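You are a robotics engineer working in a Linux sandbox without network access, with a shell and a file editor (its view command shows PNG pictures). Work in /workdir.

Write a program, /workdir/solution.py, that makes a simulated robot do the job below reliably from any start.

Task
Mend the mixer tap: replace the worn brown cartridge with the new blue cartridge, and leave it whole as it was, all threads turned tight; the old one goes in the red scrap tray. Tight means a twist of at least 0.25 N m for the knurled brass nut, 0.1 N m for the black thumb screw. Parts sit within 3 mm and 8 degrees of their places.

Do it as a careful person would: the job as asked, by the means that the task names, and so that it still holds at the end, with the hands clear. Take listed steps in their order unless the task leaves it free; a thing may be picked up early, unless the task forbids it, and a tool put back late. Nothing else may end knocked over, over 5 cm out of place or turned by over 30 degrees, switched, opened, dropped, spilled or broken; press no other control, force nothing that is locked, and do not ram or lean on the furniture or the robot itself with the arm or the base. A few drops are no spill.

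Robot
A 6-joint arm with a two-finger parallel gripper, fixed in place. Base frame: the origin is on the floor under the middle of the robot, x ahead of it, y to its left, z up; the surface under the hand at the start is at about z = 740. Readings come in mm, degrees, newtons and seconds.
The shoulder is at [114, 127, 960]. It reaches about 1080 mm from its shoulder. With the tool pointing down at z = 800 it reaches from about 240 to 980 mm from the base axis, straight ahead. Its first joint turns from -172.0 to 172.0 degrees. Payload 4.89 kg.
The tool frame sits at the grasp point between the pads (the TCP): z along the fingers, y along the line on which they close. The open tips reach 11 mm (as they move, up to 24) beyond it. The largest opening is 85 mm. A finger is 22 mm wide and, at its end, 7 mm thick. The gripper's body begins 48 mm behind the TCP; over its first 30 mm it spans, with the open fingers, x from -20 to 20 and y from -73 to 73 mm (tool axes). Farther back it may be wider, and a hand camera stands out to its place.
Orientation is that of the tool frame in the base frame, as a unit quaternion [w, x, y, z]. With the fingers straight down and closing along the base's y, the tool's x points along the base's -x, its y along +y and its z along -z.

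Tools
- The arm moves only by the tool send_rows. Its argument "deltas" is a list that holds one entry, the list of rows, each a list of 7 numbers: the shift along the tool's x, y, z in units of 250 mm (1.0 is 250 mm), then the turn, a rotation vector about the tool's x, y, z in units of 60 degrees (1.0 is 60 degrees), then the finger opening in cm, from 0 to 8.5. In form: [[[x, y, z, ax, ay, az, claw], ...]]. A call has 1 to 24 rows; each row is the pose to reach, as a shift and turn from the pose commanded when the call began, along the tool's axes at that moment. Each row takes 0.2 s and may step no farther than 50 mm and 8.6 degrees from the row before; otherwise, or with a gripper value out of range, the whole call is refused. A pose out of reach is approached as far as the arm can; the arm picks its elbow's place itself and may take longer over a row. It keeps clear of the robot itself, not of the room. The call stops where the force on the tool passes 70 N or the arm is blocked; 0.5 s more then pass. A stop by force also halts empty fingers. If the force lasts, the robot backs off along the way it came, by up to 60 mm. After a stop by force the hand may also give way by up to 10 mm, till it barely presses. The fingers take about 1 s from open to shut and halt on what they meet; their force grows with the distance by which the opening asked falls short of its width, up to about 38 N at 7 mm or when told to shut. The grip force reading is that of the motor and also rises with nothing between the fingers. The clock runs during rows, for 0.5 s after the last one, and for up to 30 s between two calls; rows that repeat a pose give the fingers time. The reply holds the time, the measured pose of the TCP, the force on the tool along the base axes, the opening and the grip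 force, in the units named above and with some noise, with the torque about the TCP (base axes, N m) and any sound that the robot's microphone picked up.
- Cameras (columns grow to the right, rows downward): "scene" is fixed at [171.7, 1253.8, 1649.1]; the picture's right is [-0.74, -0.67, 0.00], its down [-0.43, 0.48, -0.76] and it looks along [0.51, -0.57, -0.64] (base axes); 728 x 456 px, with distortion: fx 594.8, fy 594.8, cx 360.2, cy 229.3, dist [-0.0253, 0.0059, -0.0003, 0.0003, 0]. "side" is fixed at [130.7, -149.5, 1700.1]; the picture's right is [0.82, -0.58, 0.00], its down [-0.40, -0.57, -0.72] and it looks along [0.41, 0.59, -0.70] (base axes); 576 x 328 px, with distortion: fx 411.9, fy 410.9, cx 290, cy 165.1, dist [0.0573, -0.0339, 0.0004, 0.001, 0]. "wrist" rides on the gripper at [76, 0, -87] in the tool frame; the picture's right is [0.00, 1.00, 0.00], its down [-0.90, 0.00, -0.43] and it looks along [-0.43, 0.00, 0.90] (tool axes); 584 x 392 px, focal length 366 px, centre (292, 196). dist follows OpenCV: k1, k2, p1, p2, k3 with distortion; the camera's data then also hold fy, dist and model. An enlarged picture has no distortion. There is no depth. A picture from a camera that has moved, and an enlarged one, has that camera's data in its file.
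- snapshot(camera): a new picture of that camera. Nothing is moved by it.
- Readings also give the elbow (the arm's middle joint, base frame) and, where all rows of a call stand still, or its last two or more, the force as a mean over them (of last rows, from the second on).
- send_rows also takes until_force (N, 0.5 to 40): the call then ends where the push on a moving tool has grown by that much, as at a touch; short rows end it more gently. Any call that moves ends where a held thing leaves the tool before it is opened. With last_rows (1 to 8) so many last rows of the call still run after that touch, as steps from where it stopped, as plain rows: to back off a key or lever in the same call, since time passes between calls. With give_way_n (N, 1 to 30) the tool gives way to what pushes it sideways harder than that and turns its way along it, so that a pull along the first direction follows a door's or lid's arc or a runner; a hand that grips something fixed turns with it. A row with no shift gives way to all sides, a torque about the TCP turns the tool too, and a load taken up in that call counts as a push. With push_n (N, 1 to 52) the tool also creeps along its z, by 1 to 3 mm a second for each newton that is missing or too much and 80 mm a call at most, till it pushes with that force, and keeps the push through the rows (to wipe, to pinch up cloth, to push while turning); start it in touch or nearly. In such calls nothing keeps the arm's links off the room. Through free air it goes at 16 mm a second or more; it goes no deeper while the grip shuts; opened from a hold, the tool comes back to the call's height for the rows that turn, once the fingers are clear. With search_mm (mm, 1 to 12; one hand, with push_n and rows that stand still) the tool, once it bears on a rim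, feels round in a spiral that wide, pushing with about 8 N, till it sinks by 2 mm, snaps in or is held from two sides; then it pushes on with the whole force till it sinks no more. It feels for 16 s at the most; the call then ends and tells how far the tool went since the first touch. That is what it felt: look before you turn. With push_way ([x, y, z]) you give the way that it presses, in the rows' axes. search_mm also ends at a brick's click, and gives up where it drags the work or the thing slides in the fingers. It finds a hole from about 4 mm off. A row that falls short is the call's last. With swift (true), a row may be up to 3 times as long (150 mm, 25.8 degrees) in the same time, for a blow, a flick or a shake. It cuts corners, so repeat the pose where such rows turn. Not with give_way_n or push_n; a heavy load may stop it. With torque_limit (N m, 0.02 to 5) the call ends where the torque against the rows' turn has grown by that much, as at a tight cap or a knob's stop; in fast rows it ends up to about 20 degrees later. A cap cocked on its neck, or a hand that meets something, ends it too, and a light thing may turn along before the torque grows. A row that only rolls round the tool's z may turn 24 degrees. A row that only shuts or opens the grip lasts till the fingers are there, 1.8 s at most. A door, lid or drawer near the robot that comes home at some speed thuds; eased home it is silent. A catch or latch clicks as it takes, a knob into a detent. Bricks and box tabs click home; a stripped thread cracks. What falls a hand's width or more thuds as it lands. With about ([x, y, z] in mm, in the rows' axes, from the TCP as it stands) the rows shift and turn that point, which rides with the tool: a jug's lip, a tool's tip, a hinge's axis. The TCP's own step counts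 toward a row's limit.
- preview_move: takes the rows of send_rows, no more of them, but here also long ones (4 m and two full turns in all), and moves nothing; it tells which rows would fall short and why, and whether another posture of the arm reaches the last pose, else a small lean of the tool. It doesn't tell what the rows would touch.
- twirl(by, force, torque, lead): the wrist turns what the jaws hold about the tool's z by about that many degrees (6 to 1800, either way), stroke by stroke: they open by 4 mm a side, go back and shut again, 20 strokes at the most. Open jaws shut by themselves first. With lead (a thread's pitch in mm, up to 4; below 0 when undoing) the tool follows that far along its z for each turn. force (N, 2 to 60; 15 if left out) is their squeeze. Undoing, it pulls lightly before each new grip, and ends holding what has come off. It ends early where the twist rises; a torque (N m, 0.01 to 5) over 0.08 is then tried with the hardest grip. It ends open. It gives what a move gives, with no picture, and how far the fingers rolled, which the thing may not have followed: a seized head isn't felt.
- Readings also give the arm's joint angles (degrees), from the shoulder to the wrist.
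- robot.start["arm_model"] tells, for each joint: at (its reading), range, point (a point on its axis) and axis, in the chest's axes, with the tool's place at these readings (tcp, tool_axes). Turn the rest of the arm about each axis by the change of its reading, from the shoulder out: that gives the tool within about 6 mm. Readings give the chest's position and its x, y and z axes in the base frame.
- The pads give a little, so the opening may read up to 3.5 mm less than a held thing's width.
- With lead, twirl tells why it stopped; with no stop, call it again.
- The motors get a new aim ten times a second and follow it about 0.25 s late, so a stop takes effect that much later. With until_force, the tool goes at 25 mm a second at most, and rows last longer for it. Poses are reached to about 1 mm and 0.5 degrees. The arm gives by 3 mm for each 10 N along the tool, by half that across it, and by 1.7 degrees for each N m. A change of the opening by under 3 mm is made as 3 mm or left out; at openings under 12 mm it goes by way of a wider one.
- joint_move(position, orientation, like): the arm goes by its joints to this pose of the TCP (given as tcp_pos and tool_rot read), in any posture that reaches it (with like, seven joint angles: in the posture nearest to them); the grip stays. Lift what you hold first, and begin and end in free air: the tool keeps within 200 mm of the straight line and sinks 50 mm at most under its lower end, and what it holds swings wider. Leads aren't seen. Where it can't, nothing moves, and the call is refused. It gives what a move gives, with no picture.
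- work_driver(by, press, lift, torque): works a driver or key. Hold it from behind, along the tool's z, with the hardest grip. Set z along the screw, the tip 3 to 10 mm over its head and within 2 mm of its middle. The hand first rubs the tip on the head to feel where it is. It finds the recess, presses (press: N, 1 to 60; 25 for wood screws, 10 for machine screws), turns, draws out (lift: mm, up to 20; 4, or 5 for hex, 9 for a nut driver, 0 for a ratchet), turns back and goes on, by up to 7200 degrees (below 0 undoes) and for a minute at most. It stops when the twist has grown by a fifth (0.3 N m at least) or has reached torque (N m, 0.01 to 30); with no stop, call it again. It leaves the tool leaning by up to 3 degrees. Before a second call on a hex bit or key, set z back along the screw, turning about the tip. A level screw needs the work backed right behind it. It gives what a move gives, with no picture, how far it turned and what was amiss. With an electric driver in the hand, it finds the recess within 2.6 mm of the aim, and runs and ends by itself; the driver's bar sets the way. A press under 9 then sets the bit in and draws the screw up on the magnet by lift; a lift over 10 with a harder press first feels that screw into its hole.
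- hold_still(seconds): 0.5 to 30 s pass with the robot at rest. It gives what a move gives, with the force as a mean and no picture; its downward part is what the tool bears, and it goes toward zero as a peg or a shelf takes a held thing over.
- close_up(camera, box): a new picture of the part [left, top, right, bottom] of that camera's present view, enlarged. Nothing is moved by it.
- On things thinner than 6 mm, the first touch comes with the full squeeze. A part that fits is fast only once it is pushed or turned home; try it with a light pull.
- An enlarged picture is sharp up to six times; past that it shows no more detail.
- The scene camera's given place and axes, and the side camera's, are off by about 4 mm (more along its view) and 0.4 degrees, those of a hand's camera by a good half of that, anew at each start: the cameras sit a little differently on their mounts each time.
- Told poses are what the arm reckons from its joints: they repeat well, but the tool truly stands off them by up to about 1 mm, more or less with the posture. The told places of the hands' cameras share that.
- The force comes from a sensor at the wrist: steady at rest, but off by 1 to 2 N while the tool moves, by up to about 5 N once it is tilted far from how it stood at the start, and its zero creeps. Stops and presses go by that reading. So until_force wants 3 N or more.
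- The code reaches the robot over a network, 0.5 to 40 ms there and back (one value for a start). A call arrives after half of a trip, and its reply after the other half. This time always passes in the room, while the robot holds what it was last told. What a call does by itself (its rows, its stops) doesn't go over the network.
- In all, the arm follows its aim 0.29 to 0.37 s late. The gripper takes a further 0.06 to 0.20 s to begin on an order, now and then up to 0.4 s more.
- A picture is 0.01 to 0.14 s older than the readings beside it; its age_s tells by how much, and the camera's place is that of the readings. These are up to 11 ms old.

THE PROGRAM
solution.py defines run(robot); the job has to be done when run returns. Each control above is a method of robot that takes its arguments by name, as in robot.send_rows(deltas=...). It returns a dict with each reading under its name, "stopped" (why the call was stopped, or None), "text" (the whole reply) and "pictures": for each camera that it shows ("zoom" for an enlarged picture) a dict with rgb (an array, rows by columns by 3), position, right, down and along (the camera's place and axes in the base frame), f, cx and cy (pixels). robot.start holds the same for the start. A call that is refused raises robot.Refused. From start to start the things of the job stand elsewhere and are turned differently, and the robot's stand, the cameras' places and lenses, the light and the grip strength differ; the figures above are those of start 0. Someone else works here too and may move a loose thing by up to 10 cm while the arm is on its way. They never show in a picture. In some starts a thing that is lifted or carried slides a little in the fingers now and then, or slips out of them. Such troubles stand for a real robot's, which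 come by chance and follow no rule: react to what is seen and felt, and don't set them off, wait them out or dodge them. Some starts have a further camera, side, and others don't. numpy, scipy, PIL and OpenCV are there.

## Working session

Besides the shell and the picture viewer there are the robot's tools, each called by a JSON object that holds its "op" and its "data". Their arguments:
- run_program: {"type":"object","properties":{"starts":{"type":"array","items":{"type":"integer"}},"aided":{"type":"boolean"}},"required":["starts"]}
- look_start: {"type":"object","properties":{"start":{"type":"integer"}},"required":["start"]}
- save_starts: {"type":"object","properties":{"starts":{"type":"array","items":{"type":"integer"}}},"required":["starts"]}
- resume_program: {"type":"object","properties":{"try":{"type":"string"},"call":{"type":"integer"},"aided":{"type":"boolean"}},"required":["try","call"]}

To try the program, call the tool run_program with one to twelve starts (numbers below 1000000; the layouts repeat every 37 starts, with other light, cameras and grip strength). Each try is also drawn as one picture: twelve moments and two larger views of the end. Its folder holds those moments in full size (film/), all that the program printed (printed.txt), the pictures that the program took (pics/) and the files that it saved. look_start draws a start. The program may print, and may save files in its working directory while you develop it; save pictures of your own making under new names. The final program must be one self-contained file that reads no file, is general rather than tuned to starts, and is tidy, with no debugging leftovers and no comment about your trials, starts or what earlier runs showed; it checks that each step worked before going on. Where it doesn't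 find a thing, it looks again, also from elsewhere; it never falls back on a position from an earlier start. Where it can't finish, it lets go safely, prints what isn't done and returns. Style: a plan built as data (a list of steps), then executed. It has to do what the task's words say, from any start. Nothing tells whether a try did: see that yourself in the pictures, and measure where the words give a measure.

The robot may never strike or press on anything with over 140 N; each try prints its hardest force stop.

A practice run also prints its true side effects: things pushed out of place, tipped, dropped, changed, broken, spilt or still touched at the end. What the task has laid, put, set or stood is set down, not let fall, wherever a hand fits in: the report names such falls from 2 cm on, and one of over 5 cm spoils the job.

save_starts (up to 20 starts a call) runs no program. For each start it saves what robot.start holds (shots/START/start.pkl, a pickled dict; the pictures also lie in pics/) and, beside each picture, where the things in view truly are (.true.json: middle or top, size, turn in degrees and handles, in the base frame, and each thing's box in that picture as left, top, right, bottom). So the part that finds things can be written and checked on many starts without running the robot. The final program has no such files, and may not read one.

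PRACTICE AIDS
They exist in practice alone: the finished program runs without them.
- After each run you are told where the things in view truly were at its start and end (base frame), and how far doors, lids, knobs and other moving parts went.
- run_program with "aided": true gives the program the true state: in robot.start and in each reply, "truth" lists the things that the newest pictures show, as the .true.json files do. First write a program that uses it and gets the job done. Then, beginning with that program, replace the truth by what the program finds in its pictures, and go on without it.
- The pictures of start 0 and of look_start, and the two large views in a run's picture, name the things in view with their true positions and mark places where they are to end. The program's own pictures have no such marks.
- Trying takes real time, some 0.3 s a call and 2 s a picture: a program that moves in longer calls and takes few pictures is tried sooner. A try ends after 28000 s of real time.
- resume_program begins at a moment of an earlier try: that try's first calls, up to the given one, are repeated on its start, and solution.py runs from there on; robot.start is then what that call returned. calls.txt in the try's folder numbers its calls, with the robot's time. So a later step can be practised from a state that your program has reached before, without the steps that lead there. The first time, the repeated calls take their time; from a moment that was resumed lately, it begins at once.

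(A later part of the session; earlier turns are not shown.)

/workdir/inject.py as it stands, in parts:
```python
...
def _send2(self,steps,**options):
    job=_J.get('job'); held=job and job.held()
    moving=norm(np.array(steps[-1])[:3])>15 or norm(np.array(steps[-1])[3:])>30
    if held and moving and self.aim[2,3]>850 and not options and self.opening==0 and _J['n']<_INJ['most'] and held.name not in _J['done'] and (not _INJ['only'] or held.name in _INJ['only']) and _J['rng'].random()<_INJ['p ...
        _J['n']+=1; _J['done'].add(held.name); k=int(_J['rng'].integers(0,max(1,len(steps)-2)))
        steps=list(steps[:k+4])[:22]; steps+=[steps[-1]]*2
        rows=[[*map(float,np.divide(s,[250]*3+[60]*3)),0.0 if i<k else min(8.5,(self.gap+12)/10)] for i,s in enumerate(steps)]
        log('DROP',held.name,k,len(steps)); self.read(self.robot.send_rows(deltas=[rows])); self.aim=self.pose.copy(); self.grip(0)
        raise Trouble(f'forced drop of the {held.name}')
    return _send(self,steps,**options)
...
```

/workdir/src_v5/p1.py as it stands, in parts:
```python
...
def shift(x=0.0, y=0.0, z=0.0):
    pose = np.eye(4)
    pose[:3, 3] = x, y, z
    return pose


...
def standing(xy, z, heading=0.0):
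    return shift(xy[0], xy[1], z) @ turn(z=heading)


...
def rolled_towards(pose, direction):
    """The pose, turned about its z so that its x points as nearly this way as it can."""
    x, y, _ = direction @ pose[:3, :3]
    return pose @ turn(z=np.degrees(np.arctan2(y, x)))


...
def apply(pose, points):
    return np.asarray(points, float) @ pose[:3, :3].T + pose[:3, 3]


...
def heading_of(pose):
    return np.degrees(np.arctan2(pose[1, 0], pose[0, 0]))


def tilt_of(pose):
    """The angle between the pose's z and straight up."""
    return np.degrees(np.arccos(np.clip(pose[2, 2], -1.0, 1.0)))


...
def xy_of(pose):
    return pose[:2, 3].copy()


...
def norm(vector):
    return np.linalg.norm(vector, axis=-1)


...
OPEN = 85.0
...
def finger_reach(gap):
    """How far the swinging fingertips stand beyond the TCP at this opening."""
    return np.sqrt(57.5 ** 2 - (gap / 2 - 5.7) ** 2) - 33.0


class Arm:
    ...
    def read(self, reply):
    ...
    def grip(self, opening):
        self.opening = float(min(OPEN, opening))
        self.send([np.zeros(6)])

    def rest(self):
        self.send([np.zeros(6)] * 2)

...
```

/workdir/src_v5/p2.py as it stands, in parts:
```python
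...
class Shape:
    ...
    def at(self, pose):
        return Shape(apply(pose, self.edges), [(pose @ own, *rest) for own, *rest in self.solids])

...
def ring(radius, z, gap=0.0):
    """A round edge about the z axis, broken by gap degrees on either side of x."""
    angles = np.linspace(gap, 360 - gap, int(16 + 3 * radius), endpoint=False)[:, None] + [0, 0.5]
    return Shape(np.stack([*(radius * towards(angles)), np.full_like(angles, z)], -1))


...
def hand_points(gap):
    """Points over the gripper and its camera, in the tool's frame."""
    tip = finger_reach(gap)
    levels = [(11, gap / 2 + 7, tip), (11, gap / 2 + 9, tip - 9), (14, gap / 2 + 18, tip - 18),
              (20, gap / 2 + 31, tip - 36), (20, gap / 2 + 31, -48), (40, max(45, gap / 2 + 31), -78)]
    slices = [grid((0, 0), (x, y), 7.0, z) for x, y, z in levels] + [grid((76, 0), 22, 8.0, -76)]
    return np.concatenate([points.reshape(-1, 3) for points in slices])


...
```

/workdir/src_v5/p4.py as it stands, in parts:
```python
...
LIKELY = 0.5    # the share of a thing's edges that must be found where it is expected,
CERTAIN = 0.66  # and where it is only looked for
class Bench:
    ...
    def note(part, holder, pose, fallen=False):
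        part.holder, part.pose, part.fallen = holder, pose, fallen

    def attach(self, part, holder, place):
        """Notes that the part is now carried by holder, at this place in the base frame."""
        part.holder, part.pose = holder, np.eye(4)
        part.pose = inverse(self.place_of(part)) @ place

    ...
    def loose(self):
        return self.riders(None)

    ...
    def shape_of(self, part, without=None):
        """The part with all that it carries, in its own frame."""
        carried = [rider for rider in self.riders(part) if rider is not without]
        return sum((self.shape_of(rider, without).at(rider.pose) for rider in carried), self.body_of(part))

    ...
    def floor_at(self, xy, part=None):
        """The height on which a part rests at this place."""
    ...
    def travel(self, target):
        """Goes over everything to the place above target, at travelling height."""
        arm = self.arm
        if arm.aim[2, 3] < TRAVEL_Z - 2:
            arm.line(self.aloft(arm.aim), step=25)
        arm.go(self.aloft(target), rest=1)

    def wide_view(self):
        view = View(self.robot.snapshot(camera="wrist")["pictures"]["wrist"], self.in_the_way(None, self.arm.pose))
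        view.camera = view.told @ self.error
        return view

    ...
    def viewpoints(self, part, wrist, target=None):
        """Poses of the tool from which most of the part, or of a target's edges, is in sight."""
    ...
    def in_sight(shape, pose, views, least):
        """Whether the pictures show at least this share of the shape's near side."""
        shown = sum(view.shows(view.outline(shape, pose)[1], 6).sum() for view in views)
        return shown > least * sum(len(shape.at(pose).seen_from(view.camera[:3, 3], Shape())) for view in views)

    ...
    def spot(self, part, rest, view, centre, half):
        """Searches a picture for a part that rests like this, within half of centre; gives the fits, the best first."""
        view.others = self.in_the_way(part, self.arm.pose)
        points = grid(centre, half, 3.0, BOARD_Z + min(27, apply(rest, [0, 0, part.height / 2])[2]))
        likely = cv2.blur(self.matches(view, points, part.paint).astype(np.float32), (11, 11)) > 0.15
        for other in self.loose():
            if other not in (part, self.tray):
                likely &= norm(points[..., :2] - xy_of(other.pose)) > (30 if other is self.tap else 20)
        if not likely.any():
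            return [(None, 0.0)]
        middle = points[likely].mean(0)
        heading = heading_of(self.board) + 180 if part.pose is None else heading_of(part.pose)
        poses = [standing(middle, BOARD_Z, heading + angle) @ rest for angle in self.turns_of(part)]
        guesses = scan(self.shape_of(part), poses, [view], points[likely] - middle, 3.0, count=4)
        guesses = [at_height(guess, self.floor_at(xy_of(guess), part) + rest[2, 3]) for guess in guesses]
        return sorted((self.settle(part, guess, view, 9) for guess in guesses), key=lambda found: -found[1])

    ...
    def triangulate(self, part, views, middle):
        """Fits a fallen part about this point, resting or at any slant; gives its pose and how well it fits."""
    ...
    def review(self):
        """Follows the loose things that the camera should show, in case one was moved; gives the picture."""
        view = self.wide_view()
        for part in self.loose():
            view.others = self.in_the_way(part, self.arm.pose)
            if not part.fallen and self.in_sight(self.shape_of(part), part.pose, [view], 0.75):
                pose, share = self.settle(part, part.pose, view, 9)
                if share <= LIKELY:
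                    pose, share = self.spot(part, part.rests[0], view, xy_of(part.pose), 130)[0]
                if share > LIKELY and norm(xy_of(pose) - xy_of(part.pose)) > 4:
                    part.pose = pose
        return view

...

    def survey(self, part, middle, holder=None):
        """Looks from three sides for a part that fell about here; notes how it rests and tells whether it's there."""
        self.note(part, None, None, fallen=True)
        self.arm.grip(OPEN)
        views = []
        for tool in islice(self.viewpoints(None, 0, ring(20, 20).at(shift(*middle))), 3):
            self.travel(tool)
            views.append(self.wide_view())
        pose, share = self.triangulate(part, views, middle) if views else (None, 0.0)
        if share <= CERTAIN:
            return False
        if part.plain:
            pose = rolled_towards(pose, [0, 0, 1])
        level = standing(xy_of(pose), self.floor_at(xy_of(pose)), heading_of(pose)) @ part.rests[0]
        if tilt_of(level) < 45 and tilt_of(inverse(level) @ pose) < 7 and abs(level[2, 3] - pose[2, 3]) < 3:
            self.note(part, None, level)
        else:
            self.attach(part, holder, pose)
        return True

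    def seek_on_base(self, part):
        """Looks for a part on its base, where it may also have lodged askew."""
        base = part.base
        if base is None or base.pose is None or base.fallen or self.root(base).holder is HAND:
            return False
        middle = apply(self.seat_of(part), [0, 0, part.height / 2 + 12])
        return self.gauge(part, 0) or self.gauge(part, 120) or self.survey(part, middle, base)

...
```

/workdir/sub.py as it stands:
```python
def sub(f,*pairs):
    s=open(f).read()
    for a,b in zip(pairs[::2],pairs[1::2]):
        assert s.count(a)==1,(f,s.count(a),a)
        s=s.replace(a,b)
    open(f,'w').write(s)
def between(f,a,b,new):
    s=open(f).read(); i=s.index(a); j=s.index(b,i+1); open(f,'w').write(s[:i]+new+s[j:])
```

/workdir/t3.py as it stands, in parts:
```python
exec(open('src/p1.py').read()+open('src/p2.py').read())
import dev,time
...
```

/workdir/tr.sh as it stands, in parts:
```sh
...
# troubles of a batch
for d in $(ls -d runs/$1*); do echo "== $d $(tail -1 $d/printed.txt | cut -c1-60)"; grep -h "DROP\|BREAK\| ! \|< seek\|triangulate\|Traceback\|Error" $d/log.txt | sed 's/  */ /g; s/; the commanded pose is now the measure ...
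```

View /workdir/v/a.png

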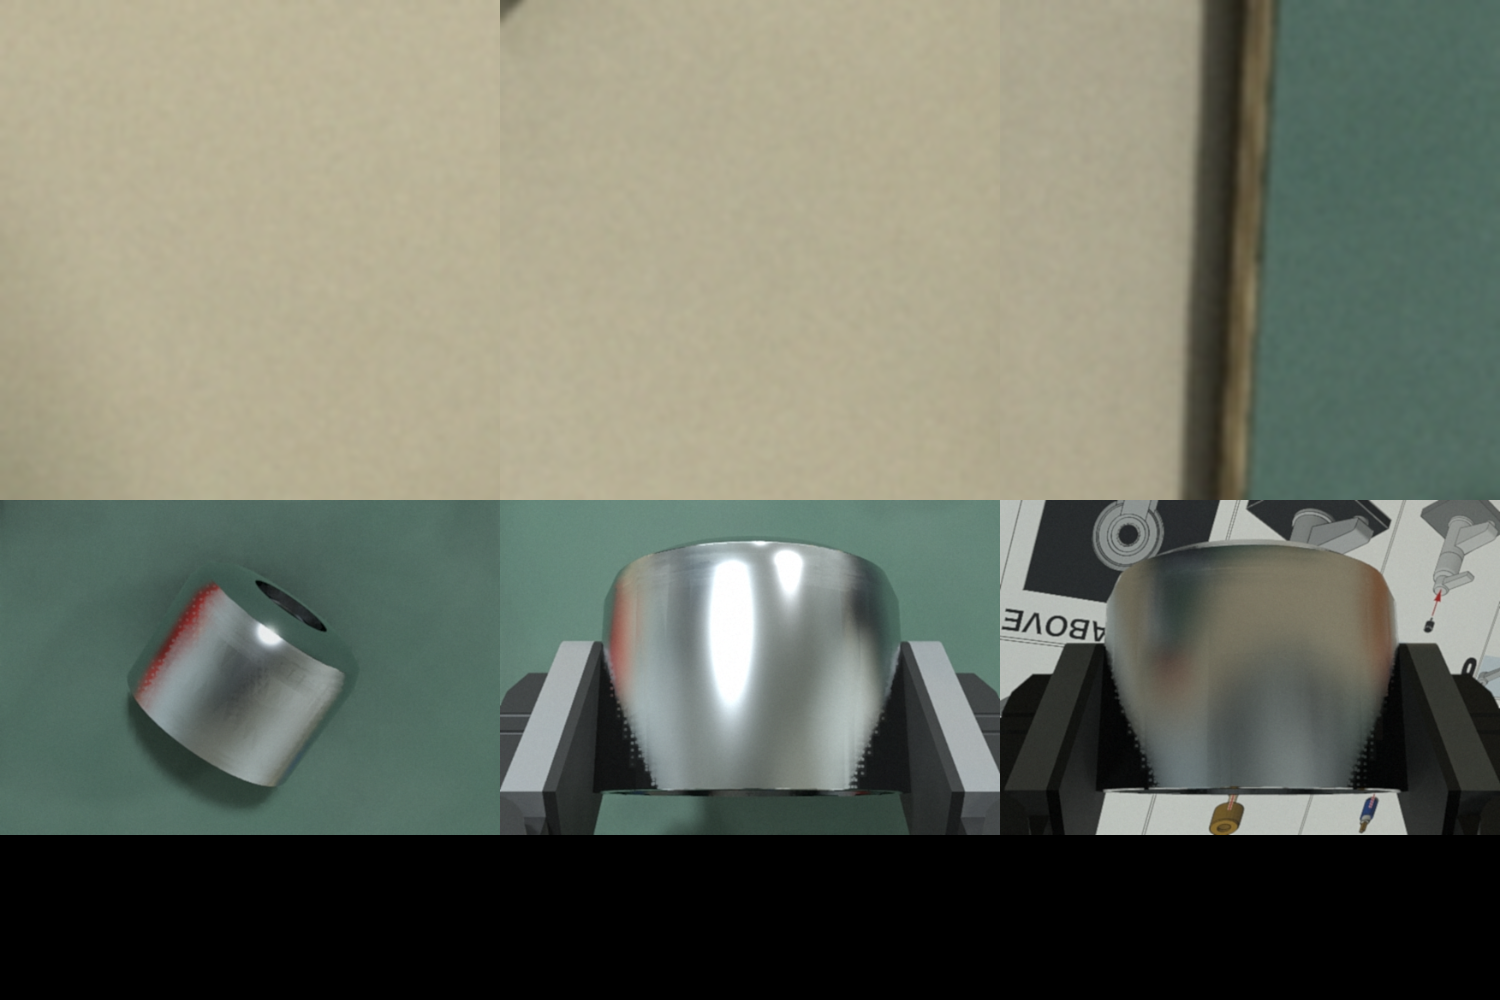

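```bash
cd /workdir && for d in runs/01[5-9]* runs/02*; do [ -f $d/log.txt ] && grep -h -B3 "held thing left\|isn't between" $d/log.txt | grep -v "^--" | awk -v d=$d '/DROP/{drop=1} / ! /{ if(!drop) print d,$0; drop=0}' ; done | sed 's/  */ /g; s/the arm was stopped//; s/; the commanded pose is now the measured one//' | cut -c1-190; grep -h "triangulate" runs/025*/log.txt | awk '{print $4,$(NF-2),$NF}' | sort -k3 | tr '\n' ';'
```

```text
runs/019_start11 267.7 #187 ! locate  in row 4: the held thing left the tool [('mixer tap', [701.0, 511.0, 794.0], -68.0, 0, 187)]
runs/019_start11 267.7 #187 ! offer  in row 4: the held thing left the tool [('blue cartridge', [738.0, 345.0, 761.0], -44.0, 90, 187)]
runs/022_start16 277.7 #180 ! lift  in row 6: the held thing left the tool [('blue cartridge', [818.0, 172.0, 763.0], 54.0, 90, 180)]
runs/022_start16 593.5 #416 ! lift  in row 4: the held thing left the tool [('tap lever', [737.0, 469.0, 757.0], -91.0, 16, 416)]
runs/022_start9 247.8 #149 ! lift  in row 2: the held thing left the tool [('worn brown cartridge', [783.0, 469.0, 859.0], -47.0, 41, 149)]
runs/023_start21 235.7 #143 ! take the cover isn't between the fingers [('chrome cover', [993.0, 199.0, 764.0], -30.0, 90, 143)]
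runs/023_start21 259.1 #157 ! take the cover isn't between the fingers [('chrome cover', [993.0, 199.0, 764.0], -30.0, 90, 157)]
runs/023_start21 286.3 #175 ! take the cover isn't between the fingers [('chrome cover', [993.0, 199.0, 764.0], -30.0, 90, 175)]
runs/023_start21 329.9 #203 ! take the cover isn't between the fingers [('chrome cover', [993.0, 199.0, 764.0], -30.0, 90, 203)]
runs/023_start23 587.6 #402 ! take the cover isn't between the fingers [('chrome cover', [767.0, 601.0, 767.0], -79.0, 0, 402)]
runs/023_start23 606.6 #413 ! take the cover isn't between the fingers [('chrome cover', [767.0, 601.0, 767.0], -79.0, 0, 413)]
runs/023_start23 627.1 #425 ! take the cover isn't between the fingers [('chrome cover', [767.0, 601.0, 767.0], -79.0, 0, 425)]
runs/023_start23 647.2 #436 ! take the cover isn't between the fingers [('chrome cover', [767.0, 601.0, 767.0], -79.0, 0, 436)]
runs/023_start24 408.8 #242 ! locate  in row 4: the held thing left the tool [('mixer tap', [673.0, 401.0, 794.0], -104.0, 0, 242)]
runs/023_start25 399.3 #265 ! locate  in row 8: the held thing left the tool [('mixer tap', [703.0, 503.0, 794.0], -105.0, 0, 265)]
runs/023_start27 635.0 #404 ! locate  in row 7: the held thing left the tool [('mixer tap', [722.0, 519.0, 794.0], -78.0, 0, 404)]
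runs/023_start29 261.4 #140 ! take the lever isn't between the fingers [('tap lever', [838.0, 298.0, 769.0], 97.0, 170, 140)]
runs/023_start29 285.7 #154 ! take the lever isn't between the fingers [('tap lever', [838.0, 298.0, 769.0], 97.0, 170, 154)]
runs/023_start29 313.5 #172 ! take the lever isn't between the fingers [('tap lever', [838.0, 298.0, 769.0], 97.0, 170, 172)]
runs/024_start20 168.2 #93 ! set_down  in row 6: the held thing left the tool [('chrome cover', [894.0, 296.0, 767.0], -90.0, 0, 93)]
runs/025_start41 403.5 #209 ! lift  in row 6: the held thing left the tool [('worn brown cartridge', [758.0, 364.0, 763.0], 0.0, 90, 209)]
3 tilt102 0.00;3 tilt147 0.00;3 tilt29 0.00;3 tilt56 0.00;3 tilt60 0.00;3 tilt95 0.00;3 tilt83 0.45;3 tilt170 0.47;3 tilt170 0.47;2 tilt94 0.52;3 tilt90 0.61;3 tilt88 0.62;1 tilt127 0.65;1 tilt79 0.71;1 tilt79 0.71;1 tilt79 0.71;1 tilt79 0.71;1 tilt79 0.71;1 tilt79 0.71;1 tilt79 0.71;1 tilt79 0.72;1 tilt79 0.72;1 tilt79 0.72;1 tilt79 0.72;1 tilt79 0.72;1 tilt79 0.73;1 tilt79 0.73;1 tilt79 0.73;1 tilt79 0.73;1 tilt79 0.73;1 tilt79 0.73;1 tilt79 0.73;3 tilt90 0.73;1 tilt79 0.74;1 tilt79 0.74;3 tilt90 0.74;3 tilt90 0.74;1 tilt79 0.75;1 tilt79 0.75;1 tilt79 0.75;1 tilt79 0.76;1 tilt79 0.76;1 tilt79 0.77;3 tilt92 0.77;3 tilt1 0.78;1 tilt79 0.79;3 tilt1 0.81;3 tilt179 0.81;3 tilt37 0.82;3 tilt0 0.84;3 tilt180 0.86;3 tilt89 0.86;3 tilt90 0.87;3 tilt90 0.87;
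```

```bash
cd /workdir && python3 - <<'E'
from sub import *
sub('src/p2.py','''    return np.concatenate([points.reshape(-1, 3) for points in slices])
''','''    points = np.concatenate([points.reshape(-1, 3) for points in slices])
    return points[(abs(points[:, 1]) > gap / 2 - 1) | (points[:, 2] < -40)]
''')
sub('src/p4.py','''"""Follows the loose things that the camera should show, in case one was moved; gives the picture."""''',
'''"""Follows the loose things near the hand, in case one was moved; gives the picture."""''',
'''            if not part.fallen and self.in_sight(self.shape_of(part), part.pose, [view], 0.75):
''','''            is_near = norm(xy_of(part.pose) - xy_of(self.arm.pose)) < 170
            if is_near and not part.fallen and self.in_sight(self.shape_of(part), part.pose, [view], 0.75):
''','''        for other in self.loose():
            if other not in (part, self.tray):
                likely &= norm(points[..., :2] - xy_of(other.pose)) > (30 if other is self.tap else 20)
''','''        for other in self.loose():
            if other not in (part, self.tray):
                likely &= norm(points[..., :2] - xy_of(other.pose)) > (30 if other is self.tap else 26)
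''')
between('src/p4.py','    def survey(','    def seek_on_base','''    def survey(self, part, middle, holder=None):
        """Looks from three sides for a part that fell about here; notes how it rests and tells whether it's there."""
        self.note(part, None, None, fallen=True)
        self.arm.grip(OPEN)
        tools, views = list(islice(self.viewpoints(None, 0, ring(20, 20).at(shift(*middle))), 3)), []
        if len(tools) < 2:
            return False
        for tool in tools:
            self.travel(tool)
            views.append(self.wide_view())
        pose, share = self.triangulate(part, views, middle)
        pose = rolled_towards(pose, [0, 0, 1]) if part.plain else pose
        floor = self.floor_at(apply(pose, [0, 0, part.height / 2])[:2])
        rests = [rest for rest in part.rests
                 if norm(rest[2, :3] - pose[2, :3]) < 0.12 or part.plain and abs(tilt_of(rest) - tilt_of(pose)) < 7]
        resting = any(abs(floor + rest[2, 3] - pose[2, 3]) < 3 for rest in rests)
        if share <= (LIKELY + 0.06 if resting else CERTAIN) or apply(pose, part.shape.edges)[..., 2].min() < floor - 8:
            return False
        if resting and tilt_of(pose) < 45:
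            self.note(part, None, standing(xy_of(pose), floor, heading_of(pose)) @ rests[0])
        else:
            self.attach(part, holder, pose)
        return True

''')
E
sed -i "s/^_INJ=.*/_INJ=dict(p=0.3,most=1,torque=False,salt=2,only=['lever'])/; s/self.aim\[2,3\]>850/self.aim[2,3]>790/" inject.py; ./mk.sh inject.py; python3 undef.py; grep -n "def hand_points" -A10 src/p2.py; python3 - <<'E'
exec(open('/workdir/off.py').read())
for g in (8,22,48,62): p=hand_points(g); q=p[p[:,2]>finger_reach(g)-1]; print(g,len(p),np.unique(q[:,1]))
E
```

```text
undefined set()
attrs set()
unused {'__add__', 'run'} set()
long []
91:def hand_points(gap):
92-    """Points over the gripper and its camera, in the tool's frame."""
93-    tip = finger_reach(gap)
94-    levels = [(11, gap / 2 + 7, tip), (11, gap / 2 + 9, tip - 9), (14, gap / 2 + 18, tip - 18),
95-              (20, gap / 2 + 31, tip - 36), (20, gap / 2 + 31, -48), (40, max(45, gap / 2 + 31), -78)]
96-    slices = [grid((0, 0), (x, y), 7.0, z) for x, y, z in levels] + [grid((76, 0), 22, 8.0, -76)]
97-    points = np.concatenate([points.reshape(-1, 3) for points in slices])
98-    return points[(abs(points[:, 1]) > gap / 2 - 1) | (points[:, 2] < -40)]
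99-
100-
101-# ---------------------------------------------------------------- pictures
8 426 [-11.    -3.67   3.67  11.  ]
22 440 [-18.  -10.8  10.8  18. ]
48 504 [-31.   -24.11  24.11  31.  ]
62 542 [-38.   -31.09  31.09  38.  ]
```

{"op": "run_program", "data": {"starts": [50,51,52,53,54,55,56,57,58,59,60,61], "aided": true}}

```text
start 50: the program ran to its end; ended at 883 s after 517 calls; force stops 0; side effects: none; picture: runs/026_start50/film.png
truly, at the start (base frame, mm): mixer tap middle [779.0, 426.0, 794.0], turned -75.0 degrees; blue cartridge middle [900.0, 293.0, 778.0], turned 134.0 degrees; tap lever middle [773.0, 424.0, 879.0], turned -75.0 degrees; chrome cover middle [808.0, 434.0, 845.0], turned -75.0 degrees; black thumb screw middle [808.0, 434.0, 884.0], turned -75.0 degrees; scrap top [795.0, 181.0, 753.0], turned 21.0 degrees
truly, at the end (base frame, mm): mixer tap middle [779.0, 426.0, 794.0], turned -74.0 degrees; blue cartridge middle [807.0, 434.0, 850.0], turned -75.0 degrees; tap lever middle [773.0, 425.0, 879.0], turned -76.0 degrees; chrome cover middle [808.0, 434.0, 845.0], turned -94.0 degrees; black thumb screw middle [808.0, 434.0, 884.0], turned 132.0 degrees; worn brown cartridge middle [796.0, 183.0, 782.0], turned 179.0 degrees; scrap top [795.0, 181.0, 753.0], turned 21.0 degrees; green work board middle [837.0, 403.0, 754.0], turned -92.0 degrees; red scrap tray middle [795.0, 181.0, 760.0], turned 21.0 degrees
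Could not take off the nut: the nut doesn't come free.
Could not press on the cover: the arm was stopped in row 4: the held thing left the tool; the commanded pose is now the measured one.
The tap is mended.

start 51: the program ran to its end; ended at 645 s after 394 calls; force stops 0; side effects: none; picture: runs/026_start51/film.png
truly, at the start (base frame, mm): mixer tap middle [706.0, 354.0, 794.0], turned -40.0 degrees; blue cartridge middle [807.0, 206.0, 778.0], turned -110.0 degrees; tap lever middle [702.0, 349.0, 879.0], turned -40.0 degrees; chrome cover middle [725.0, 377.0, 845.0], turned -40.0 degrees; black thumb screw middle [725.0, 377.0, 884.0], turned -40.0 degrees; scrap top [672.0, 63.0, 753.0], turned 98.0 degrees; red scrap tray middle [672.0, 63.0, 760.0], turned 98.0 degrees
truly, at the end (base frame, mm): mixer tap middle [705.0, 354.0, 794.0], turned -40.0 degrees; blue cartridge middle [724.0, 375.0, 850.0], turned -39.0 degrees; tap lever middle [637.0, 400.0, 757.0], turned -32.0 degrees; chrome cover middle [725.0, 377.0, 845.0], turned -40.0 degrees; black thumb screw middle [519.0, 441.0, 748.0], turned -159.0 degrees; worn brown cartridge middle [672.0, 61.0, 782.0], turned 1.0 degrees; scrap top [672.0, 63.0, 753.0], turned 98.0 degrees; green work board middle [731.0, 297.0, 754.0], turned -87.0 degrees; red scrap tray middle [672.0, 63.0, 760.0], turned 98.0 degrees
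Could not take off the lever, with the screw in it: forced drop of the lever.
Could not put on the lever: the hand can't get at the lever.
Could not put on the lever: the hand can't get at the lever.
Could not put on the lever: the hand can't get at the lever.
Could not put on the lever: the hand can't get at the lever.
Could not put on the lever: the hand can't get at the lever.
Could not put on the lever: the hand can't get at the lever.
Could not put on the lever: the hand can't get at the lever.
Could not put on the lever: the hand can't get at the lever.
Not done: put on the lever; turn the thumb screw tight; see that the worn cartridge is still in the tray; take the hand clear.

start 52: the program ran to its end; ended at 1216 s after 737 calls; force stops 0; side effects: none; picture: runs/026_start52/film.png
truly, at the start (base frame, mm): mixer tap middle [791.0, 217.0, 794.0], turned -76.0 degrees; blue cartridge middle [798.0, 107.0, 778.0], turned 76.0 degrees; tap lever middle [785.0, 216.0, 879.0], turned -76.0 degrees; chrome cover middle [820.0, 225.0, 845.0], turned -76.0 degrees; black thumb screw middle [820.0, 225.0, 884.0], turned -76.0 degrees; scrap top [784.0, 5.0, 753.0], turned -83.0 degrees
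truly, at the end (base frame, mm): mixer tap middle [791.0, 217.0, 794.0], turned -76.0 degrees; blue cartridge middle [798.0, 108.0, 778.0], turned 76.0 degrees; tap lever middle [781.0, 215.0, 856.0], turned -76.0 degrees; knurled brass nut middle [820.0, 225.0, 842.0], turned -76.0 degrees; chrome cover middle [820.0, 225.0, 845.0], turned -76.0 degrees; black thumb screw middle [584.0, 138.0, 749.0], turned 137.0 degrees; worn brown cartridge middle [819.0, 225.0, 850.0], turned -76.0 degrees; scrap top [784.0, 5.0, 753.0], turned -83.0 degrees; green work board middle [797.0, 254.0, 754.0], turned -83.0 degrees; red scrap tray middle [784.0, 5.0, 760.0], turned -83.0 degrees
Could not take off the lever, with the screw in it: forced drop of the lever.
Could not take off the lever, with the screw in it: the lever is nowhere to be seen.
Could not take off the lever, with the screw in it: the lever is nowhere to be seen.
Could not take off the lever, with the screw in it: the lever is nowhere to be seen.
Could not take off the lever, with the screw in it: the lever is nowhere to be seen.
Could not take off the lever, with the screw in it: the lever is nowhere to be seen.
Could not take off the lever, with the screw in it: the lever is nowhere to be seen.
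Could not take off the lever, with the screw in it: the lever is nowhere to be seen.
Not done: take off the lever, with the screw in it; take off the cover; take off the nut; put the worn cartridge in the scrap tray; put in the new cartridge; screw the nut on tight; press on the cover; put on the lever; turn the thumb screw tight; see that the worn cartridge is still in the tray; take the hand clear.

start 53: the program ran to its end; ended at 1818 s after 834 calls; force stops 0; side effects: mx screw on the floor; picture: runs/026_start53/film.png
truly, at the start (base frame, mm): mixer tap middle [718.0, 352.0, 794.0], turned -103.0 degrees; blue cartridge middle [777.0, 199.0, 778.0], turned 68.0 degrees; tap lever middle [712.0, 353.0, 879.0], turned -103.0 degrees; chrome cover middle [747.0, 345.0, 845.0], turned -103.0 degrees; black thumb screw middle [747.0, 345.0, 884.0], turned -103.0 degrees; scrap top [723.0, 61.0, 753.0], turned -90.0 degrees
truly, at the end (base frame, mm): mixer tap middle [718.0, 352.0, 794.0], turned -103.0 degrees; blue cartridge middle [746.0, 346.0, 850.0], turned -103.0 degrees; tap lever middle [712.0, 354.0, 876.0], turned -103.0 degrees; chrome cover middle [748.0, 345.0, 845.0], turned -103.0 degrees; black thumb screw middle [317.0, 862.0, 9.0], turned -139.0 degrees; worn brown cartridge middle [726.0, 63.0, 782.0], turned 180.0 degrees; scrap top [723.0, 61.0, 753.0], turned -90.0 degrees; green work board middle [769.0, 306.0, 754.0], turned -90.0 degrees; red scrap tray middle [723.0, 61.0, 760.0], turned -90.0 degrees
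Could not take off the lever, with the screw in it: forced drop of the lever.
Could not take off the lever, with the screw in it: the thumb screw is nowhere to be seen.
Could not put in the new cartridge: the arm was stopped in row 6: the held thing left the tool; the commanded pose is now the measured one.
Could not turn the thumb screw tight: the thumb screw is nowhere to be seen.
Could not turn the thumb screw tight: the thumb screw is nowhere to be seen.
Could not turn the thumb screw tight: the thumb screw is nowhere to be seen.
Could not turn the thumb screw tight: the hand can't get at the thumb screw.
Could not turn the thumb screw tight: the hand can't get at the thumb screw.
Could not turn the thumb screw tight: the hand can't get at the thumb screw.
Could not turn the thumb screw tight: the hand can't get at the thumb screw.
Could not turn the thumb screw tight: the hand can't get at the thumb screw.
Not done: turn the thumb screw tight; see that the worn cartridge is still in the tray; take the hand clear.

start 54: the program ran to its end; ended at 1296 s after 784 calls; force stops 0; side effects: none; picture: runs/026_start54/film.png
truly, at the start (base frame, mm): mixer tap middle [695.0, 381.0, 794.0], turned -93.0 degrees; blue cartridge middle [746.0, 178.0, 778.0], turned -171.0 degrees; tap lever middle [689.0, 381.0, 879.0], turned -93.0 degrees; chrome cover middle [725.0, 379.0, 845.0], turned -93.0 degrees; black thumb screw middle [725.0, 379.0, 884.0], turned -93.0 degrees; scrap top [658.0, 87.0, 753.0], turned -86.0 degrees; red scrap tray middle [658.0, 87.0, 760.0], turned -86.0 degrees; green work board middle [687.0, 334.0, 754.0], turned -86.0 degrees
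truly, at the end (base frame, mm): mixer tap middle [695.0, 381.0, 794.0], turned -93.0 degrees; blue cartridge middle [746.0, 178.0, 778.0], turned -171.0 degrees; tap lever middle [709.0, 466.0, 758.0], turned 99.0 degrees; knurled brass nut middle [725.0, 379.0, 842.0], turned -93.0 degrees; chrome cover middle [725.0, 379.0, 845.0], turned -93.0 degrees; black thumb screw middle [574.0, 774.0, 749.0], turned 9.0 degrees; worn brown cartridge middle [724.0, 379.0, 850.0], turned -93.0 degrees; scrap top [658.0, 87.0, 753.0], turned -86.0 degrees; green work board middle [687.0, 334.0, 754.0], turned -86.0 degrees; red scrap tray middle [658.0, 87.0, 760.0], turned -86.0 degrees
Could not take off the lever, with the screw in it: forced drop of the lever.
Could not take off the lever, with the screw in it: the lever is nowhere to be seen.
Could not take off the lever, with the screw in it: the lever is nowhere to be seen.
Could not take off the lever, with the screw in it: the lever is nowhere to be seen.
Could not take off the lever, with the screw in it: the lever is nowhere to be seen.
Could not take off the lever, with the screw in it: the lever is nowhere to be seen.
Could not take off the lever, with the screw in it: the lever is nowhere to be seen.
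Could not take off the lever, with the screw in it: the lever is nowhere to be seen.
Not done: take off the lever, with the screw in it; take off the cover; take off the nut; put the worn cartridge in the scrap tray; put in the new cartridge; screw the nut on tight; press on the cover; put on the lever; turn the thumb screw tight; see that the worn cartridge is still in the tray; take the hand clear.

start 55: the program ran to its end; ended at 934 s after 503 calls; force stops 0; side effects: none; picture: runs/026_start55/film.png
truly, at the start (base frame, mm): mixer tap middle [693.0, 419.0, 794.0], turned -53.0 degrees; blue cartridge middle [698.0, 284.0, 778.0], turned -69.0 degrees; tap lever middle [688.0, 415.0, 879.0], turned -53.0 degrees; chrome cover middle [717.0, 437.0, 845.0], turned -53.0 degrees; black thumb screw middle [717.0, 437.0, 884.0], turned -53.0 degrees; scrap top [709.0, 175.0, 753.0], turned -14.0 degrees
truly, at the end (base frame, mm): mixer tap middle [692.0, 420.0, 794.0], turned -53.0 degrees; blue cartridge middle [715.0, 437.0, 850.0], turned -54.0 degrees; tap lever middle [687.0, 417.0, 876.0], turned -54.0 degrees; chrome cover middle [716.0, 438.0, 845.0], turned -56.0 degrees; black thumb screw middle [915.0, 321.0, 749.0], turned -43.0 degrees; worn brown cartridge middle [708.0, 175.0, 782.0], turned -1.0 degrees; scrap top [709.0, 176.0, 753.0], turned -14.0 degrees; green work board middle [710.0, 401.0, 754.0], turned -89.0 degrees; red scrap tray middle [709.0, 176.0, 760.0], turned -14.0 degrees
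Could not take off the lever, with the screw in it: forced drop of the lever.
Could not turn the thumb screw tight: the hand can't get at the thumb screw.
Could not turn the thumb screw tight: the hand can't get at the thumb screw.
Could not turn the thumb screw tight: the hand can't get at the thumb screw.
Could not turn the thumb screw tight: the hand can't get at the thumb screw.
Could not turn the thumb screw tight: the hand can't get at the thumb screw.
Could not turn the thumb screw tight: the hand can't get at the thumb screw.
Could not turn the thumb screw tight: the hand can't get at the thumb screw.
Could not turn the thumb screw tight: the hand can't get at the thumb screw.
Not done: turn the thumb screw tight; see that the worn cartridge is still in the tray; take the hand clear.

start 56: the program ran to its end; ended at 990 s after 632 calls; force stops 0; side effects: mx screw on the floor; picture: runs/026_start56/film.png
truly, at the start (base frame, mm): mixer tap middle [761.0, 279.0, 794.0], turned -64.0 degrees; blue cartridge middle [739.0, 133.0, 778.0], turned -106.0 degrees; tap lever middle [756.0, 277.0, 879.0], turned -64.0 degrees; chrome cover middle [788.0, 293.0, 845.0], turned -64.0 degrees; black thumb screw middle [788.0, 293.0, 884.0], turned -64.0 degrees; scrap top [748.0, 45.0, 753.0], turned -84.0 degrees; red scrap tray middle [748.0, 45.0, 760.0], turned -84.0 degrees; green work board middle [765.0, 294.0, 754.0], turned -84.0 degrees
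truly, at the end (base frame, mm): mixer tap middle [761.0, 280.0, 794.0], turned -64.0 degrees; blue cartridge middle [739.0, 133.0, 778.0], turned -106.0 degrees; tap lever middle [752.0, 286.0, 855.0], turned -83.0 degrees; knurled brass nut middle [789.0, 293.0, 842.0], turned -64.0 degrees; chrome cover middle [789.0, 293.0, 845.0], turned -64.0 degrees; black thumb screw middle [-1.0, 660.0, 8.0], turned 32.0 degrees; worn brown cartridge middle [787.0, 292.0, 850.0], turned -64.0 degrees; scrap top [748.0, 46.0, 753.0], turned -84.0 degrees; green work board middle [765.0, 294.0, 754.0], turned -84.0 degrees; red scrap tray middle [748.0, 46.0, 760.0], turned -84.0 degrees
Could not take off the lever, with the screw in it: forced drop of the lever.
Could not take off the lever, with the screw in it: the lever is nowhere to be seen.
Could not take off the lever, with the screw in it: the lever is nowhere to be seen.
Could not take off the lever, with the screw in it: the lever is nowhere to be seen.
Could not take off the lever, with the screw in it: the lever is nowhere to be seen.
Could not take off the lever, with the screw in it: the lever is nowhere to be seen.
Could not take off the lever, with the screw in it: the lever is nowhere to be seen.
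Could not take off the lever, with the screw in it: the lever is nowhere to be seen.
Not done: take off the lever, with the screw in it; take off the cover; take off the nut; put the worn cartridge in the scrap tray; put in the new cartridge; screw the nut on tight; press on the cover; put on the lever; turn the thumb screw tight; see that the worn cartridge is still in the tray; take the hand clear.

start 57: the program ran to its end; ended at 1209 s after 792 calls; force stops 0; side effects: none; picture: runs/026_start57/film.png
truly, at the start (base frame, mm): mixer tap middle [804.0, 418.0, 794.0], turned -87.0 degrees; blue cartridge middle [795.0, 271.0, 778.0], turned -63.0 degrees; tap lever middle [798.0, 418.0, 879.0], turned -87.0 degrees; chrome cover middle [834.0, 420.0, 845.0], turned -87.0 degrees; black thumb screw middle [834.0, 420.0, 884.0], turned -87.0 degrees; scrap top [777.0, 119.0, 753.0], turned 41.0 degrees
truly, at the end (base frame, mm): mixer tap middle [804.0, 418.0, 794.0], turned -87.0 degrees; blue cartridge middle [795.0, 271.0, 778.0], turned -63.0 degrees; tap lever middle [858.0, 550.0, 758.0], turned 98.0 degrees; knurled brass nut middle [834.0, 420.0, 842.0], turned -87.0 degrees; chrome cover middle [834.0, 420.0, 845.0], turned -87.0 degrees; black thumb screw middle [823.0, 576.0, 758.0], turned -175.0 degrees; worn brown cartridge middle [832.0, 420.0, 850.0], turned -87.0 degrees; scrap top [777.0, 119.0, 753.0], turned 41.0 degrees; green work board middle [847.0, 348.0, 754.0], turned -90.0 degrees; red scrap tray middle [777.0, 119.0, 760.0], turned 41.0 degrees
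Could not take off the lever, with the screw in it: forced drop of the lever.
Could not take off the lever, with the screw in it: the lever is nowhere to be seen.
Could not take off the lever, with the screw in it: the lever is nowhere to be seen.
Could not take off the lever, with the screw in it: the lever is nowhere to be seen.
Could not take off the lever, with the screw in it: the lever is nowhere to be seen.
Could not take off the lever, with the screw in it: the lever is nowhere to be seen.
Could not take off the lever, with the screw in it: the lever is nowhere to be seen.
Could not take off the lever, with the screw in it: the lever is nowhere to be seen.
Not done: take off the lever, with the screw in it; take off the cover; take off the nut; put the worn cartridge in the scrap tray; put in the new cartridge; screw the nut on tight; press on the cover; put on the lever; turn the thumb screw tight; see that the worn cartridge is still in the tray; take the hand clear.

start 58: the program ran to its end; ended at 1125 s after 630 calls; force stops 0; side effects: none; picture: runs/026_start58/film.png
truly, at the start (base frame, mm): mixer tap middle [778.0, 476.0, 794.0], turned -96.0 degrees; blue cartridge middle [854.0, 316.0, 778.0], turned 127.0 degrees; tap lever middle [772.0, 477.0, 879.0], turned -96.0 degrees; chrome cover middle [808.0, 473.0, 845.0], turned -96.0 degrees; black thumb screw middle [808.0, 473.0, 884.0], turned -96.0 degrees; scrap top [773.0, 149.0, 753.0], turned -159.0 degrees
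truly, at the end (base frame, mm): mixer tap middle [778.0, 476.0, 794.0], turned -96.0 degrees; blue cartridge middle [854.0, 316.0, 778.0], turned 127.0 degrees; tap lever middle [767.0, 479.0, 856.0], turned -99.0 degrees; knurled brass nut middle [808.0, 473.0, 842.0], turned -96.0 degrees; chrome cover middle [808.0, 473.0, 845.0], turned -96.0 degrees; black thumb screw middle [782.0, 479.0, 887.0], turned 101.0 degrees; worn brown cartridge middle [807.0, 473.0, 850.0], turned -96.0 degrees; scrap top [773.0, 149.0, 753.0], turned -159.0 degrees; green work board middle [825.0, 379.0, 754.0], turned -88.0 degrees; red scrap tray middle [773.0, 149.0, 760.0], turned -159.0 degrees
Could not take off the lever, with the screw in it: forced drop of the lever.
Could not take off the lever, with the screw in it: the lever is nowhere to be seen.
Could not take off the lever, with the screw in it: the lever is nowhere to be seen.
Could not take off the lever, with the screw in it: the lever is nowhere to be seen.
Could not take off the lever, with the screw in it: the lever is nowhere to be seen.
Could not take off the lever, with the screw in it: the lever is nowhere to be seen.
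Could not take off the lever, with the screw in it: the lever is nowhere to be seen.
Could not take off the lever, with the screw in it: the lever is nowhere to be seen.
Not done: take off the lever, with the screw in it; take off the cover; take off the nut; put the worn cartridge in the scrap tray; put in the new cartridge; screw the nut on tight; press on the cover; put on the lever; turn the thumb screw tight; see that the worn cartridge is still in the tray; take the hand clear.

start 59: the program ran to its end; ended at 693 s after 426 calls; force stops 0; side effects: none; picture: runs/026_start59/film.png
truly, at the start (base frame, mm): mixer tap middle [765.0, 404.0, 794.0], turned -127.0 degrees; blue cartridge middle [765.0, 222.0, 778.0], turned 93.0 degrees; tap lever middle [760.0, 408.0, 879.0], turned -127.0 degrees; chrome cover middle [789.0, 386.0, 845.0], turned -127.0 degrees; black thumb screw middle [789.0, 386.0, 884.0], turned -127.0 degrees; scrap top [738.0, 106.0, 753.0], turned 58.0 degrees; red scrap tray middle [738.0, 106.0, 760.0], turned 58.0 degrees
truly, at the end (base frame, mm): mixer tap middle [765.0, 404.0, 794.0], turned -127.0 degrees; blue cartridge middle [789.0, 387.0, 850.0], turned -128.0 degrees; tap lever middle [761.0, 409.0, 879.0], turned -128.0 degrees; chrome cover middle [790.0, 386.0, 845.0], turned -127.0 degrees; black thumb screw middle [790.0, 386.0, 884.0], turned 77.0 degrees; worn brown cartridge middle [743.0, 104.0, 782.0], turned 180.0 degrees; scrap top [738.0, 105.0, 753.0], turned 58.0 degrees; green work board middle [771.0, 343.0, 754.0], turned -83.0 degrees; red scrap tray middle [738.0, 105.0, 760.0], turned 58.0 degrees
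The tap is mended.

start 60: the program ran to its end; ended at 911 s after 519 calls; force stops 0; side effects: none; picture: runs/026_start60/film.png
truly, at the start (base frame, mm): mixer tap middle [624.0, 503.0, 794.0], turned -82.0 degrees; blue cartridge middle [731.0, 343.0, 778.0], turned -49.0 degrees; tap lever middle [618.0, 502.0, 879.0], turned -82.0 degrees; chrome cover middle [654.0, 507.0, 845.0], turned -82.0 degrees; black thumb screw middle [654.0, 507.0, 884.0], turned -82.0 degrees; scrap top [628.0, 196.0, 753.0], turned -30.0 degrees; red scrap tray middle [628.0, 196.0, 760.0], turned -30.0 degrees
truly, at the end (base frame, mm): mixer tap middle [625.0, 503.0, 794.0], turned -82.0 degrees; blue cartridge middle [654.0, 507.0, 850.0], turned -81.0 degrees; tap lever middle [619.0, 501.0, 879.0], turned -82.0 degrees; chrome cover middle [655.0, 507.0, 845.0], turned -82.0 degrees; black thumb screw middle [655.0, 507.0, 884.0], turned -21.0 degrees; worn brown cartridge middle [633.0, 195.0, 782.0], turned 180.0 degrees; scrap top [629.0, 196.0, 753.0], turned -30.0 degrees; green work board middle [680.0, 422.0, 754.0], turned -85.0 degrees; red scrap tray middle [629.0, 196.0, 760.0], turned -30.0 degrees
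Could not take off the lever, with the screw in it: forced drop of the lever.
The tap is mended.

start 61: the program ran to its end; ended at 1662 s after 997 calls; force stops 0; side effects: none; picture: runs/026_start61/film.png
truly, at the start (base frame, mm): mixer tap middle [672.0, 402.0, 794.0], turned -104.0 degrees; blue cartridge middle [694.0, 229.0, 778.0], turned -8.0 degrees; tap lever middle [667.0, 403.0, 879.0], turned -104.0 degrees; chrome cover middle [702.0, 394.0, 845.0], turned -104.0 degrees; black thumb screw middle [702.0, 394.0, 884.0], turned -104.0 degrees; scrap top [675.0, 71.0, 753.0], turned -91.0 degrees
truly, at the end (base frame, mm): mixer tap middle [672.0, 402.0, 794.0], turned -104.0 degrees; blue cartridge middle [700.0, 394.0, 850.0], turned -105.0 degrees; tap lever middle [834.0, 280.0, 759.0], turned 138.0 degrees; knurled brass nut middle [702.0, 394.0, 842.0], turned -42.0 degrees; chrome cover middle [702.0, 394.0, 845.0], turned -105.0 degrees; black thumb screw middle [719.0, 521.0, 758.0], turned 163.0 degrees; worn brown cartridge middle [674.0, 73.0, 782.0], turned -180.0 degrees; scrap top [675.0, 71.0, 753.0], turned -91.0 degrees; green work board middle [723.0, 316.0, 754.0], turned -91.0 degrees; red scrap tray middle [675.0, 71.0, 760.0], turned -91.0 degrees
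Could not take off the lever, with the screw in it: forced drop of the lever.
Could not press on the cover: the cover doesn't go on: it stands -3.3 mm high.
Could not put on the lever: the arm was stopped in row 7: the held thing left the tool; the commanded pose is now the measured one.
Could not put on the lever: the lever is nowhere to be seen.
Could not put on the lever: the lever is nowhere to be seen.
Could not put on the lever: the lever is nowhere to be seen.
Could not put on the lever: the lever is nowhere to be seen.
Could not put on the lever: the lever is nowhere to be seen.
Could not put on the lever: the lever is nowhere to be seen.
Could not put on the lever: the lever is nowhere to be seen.
Not done: put on the lever; turn the thumb screw tight; see that the worn cartridge is still in the tray; take the hand clear.
```

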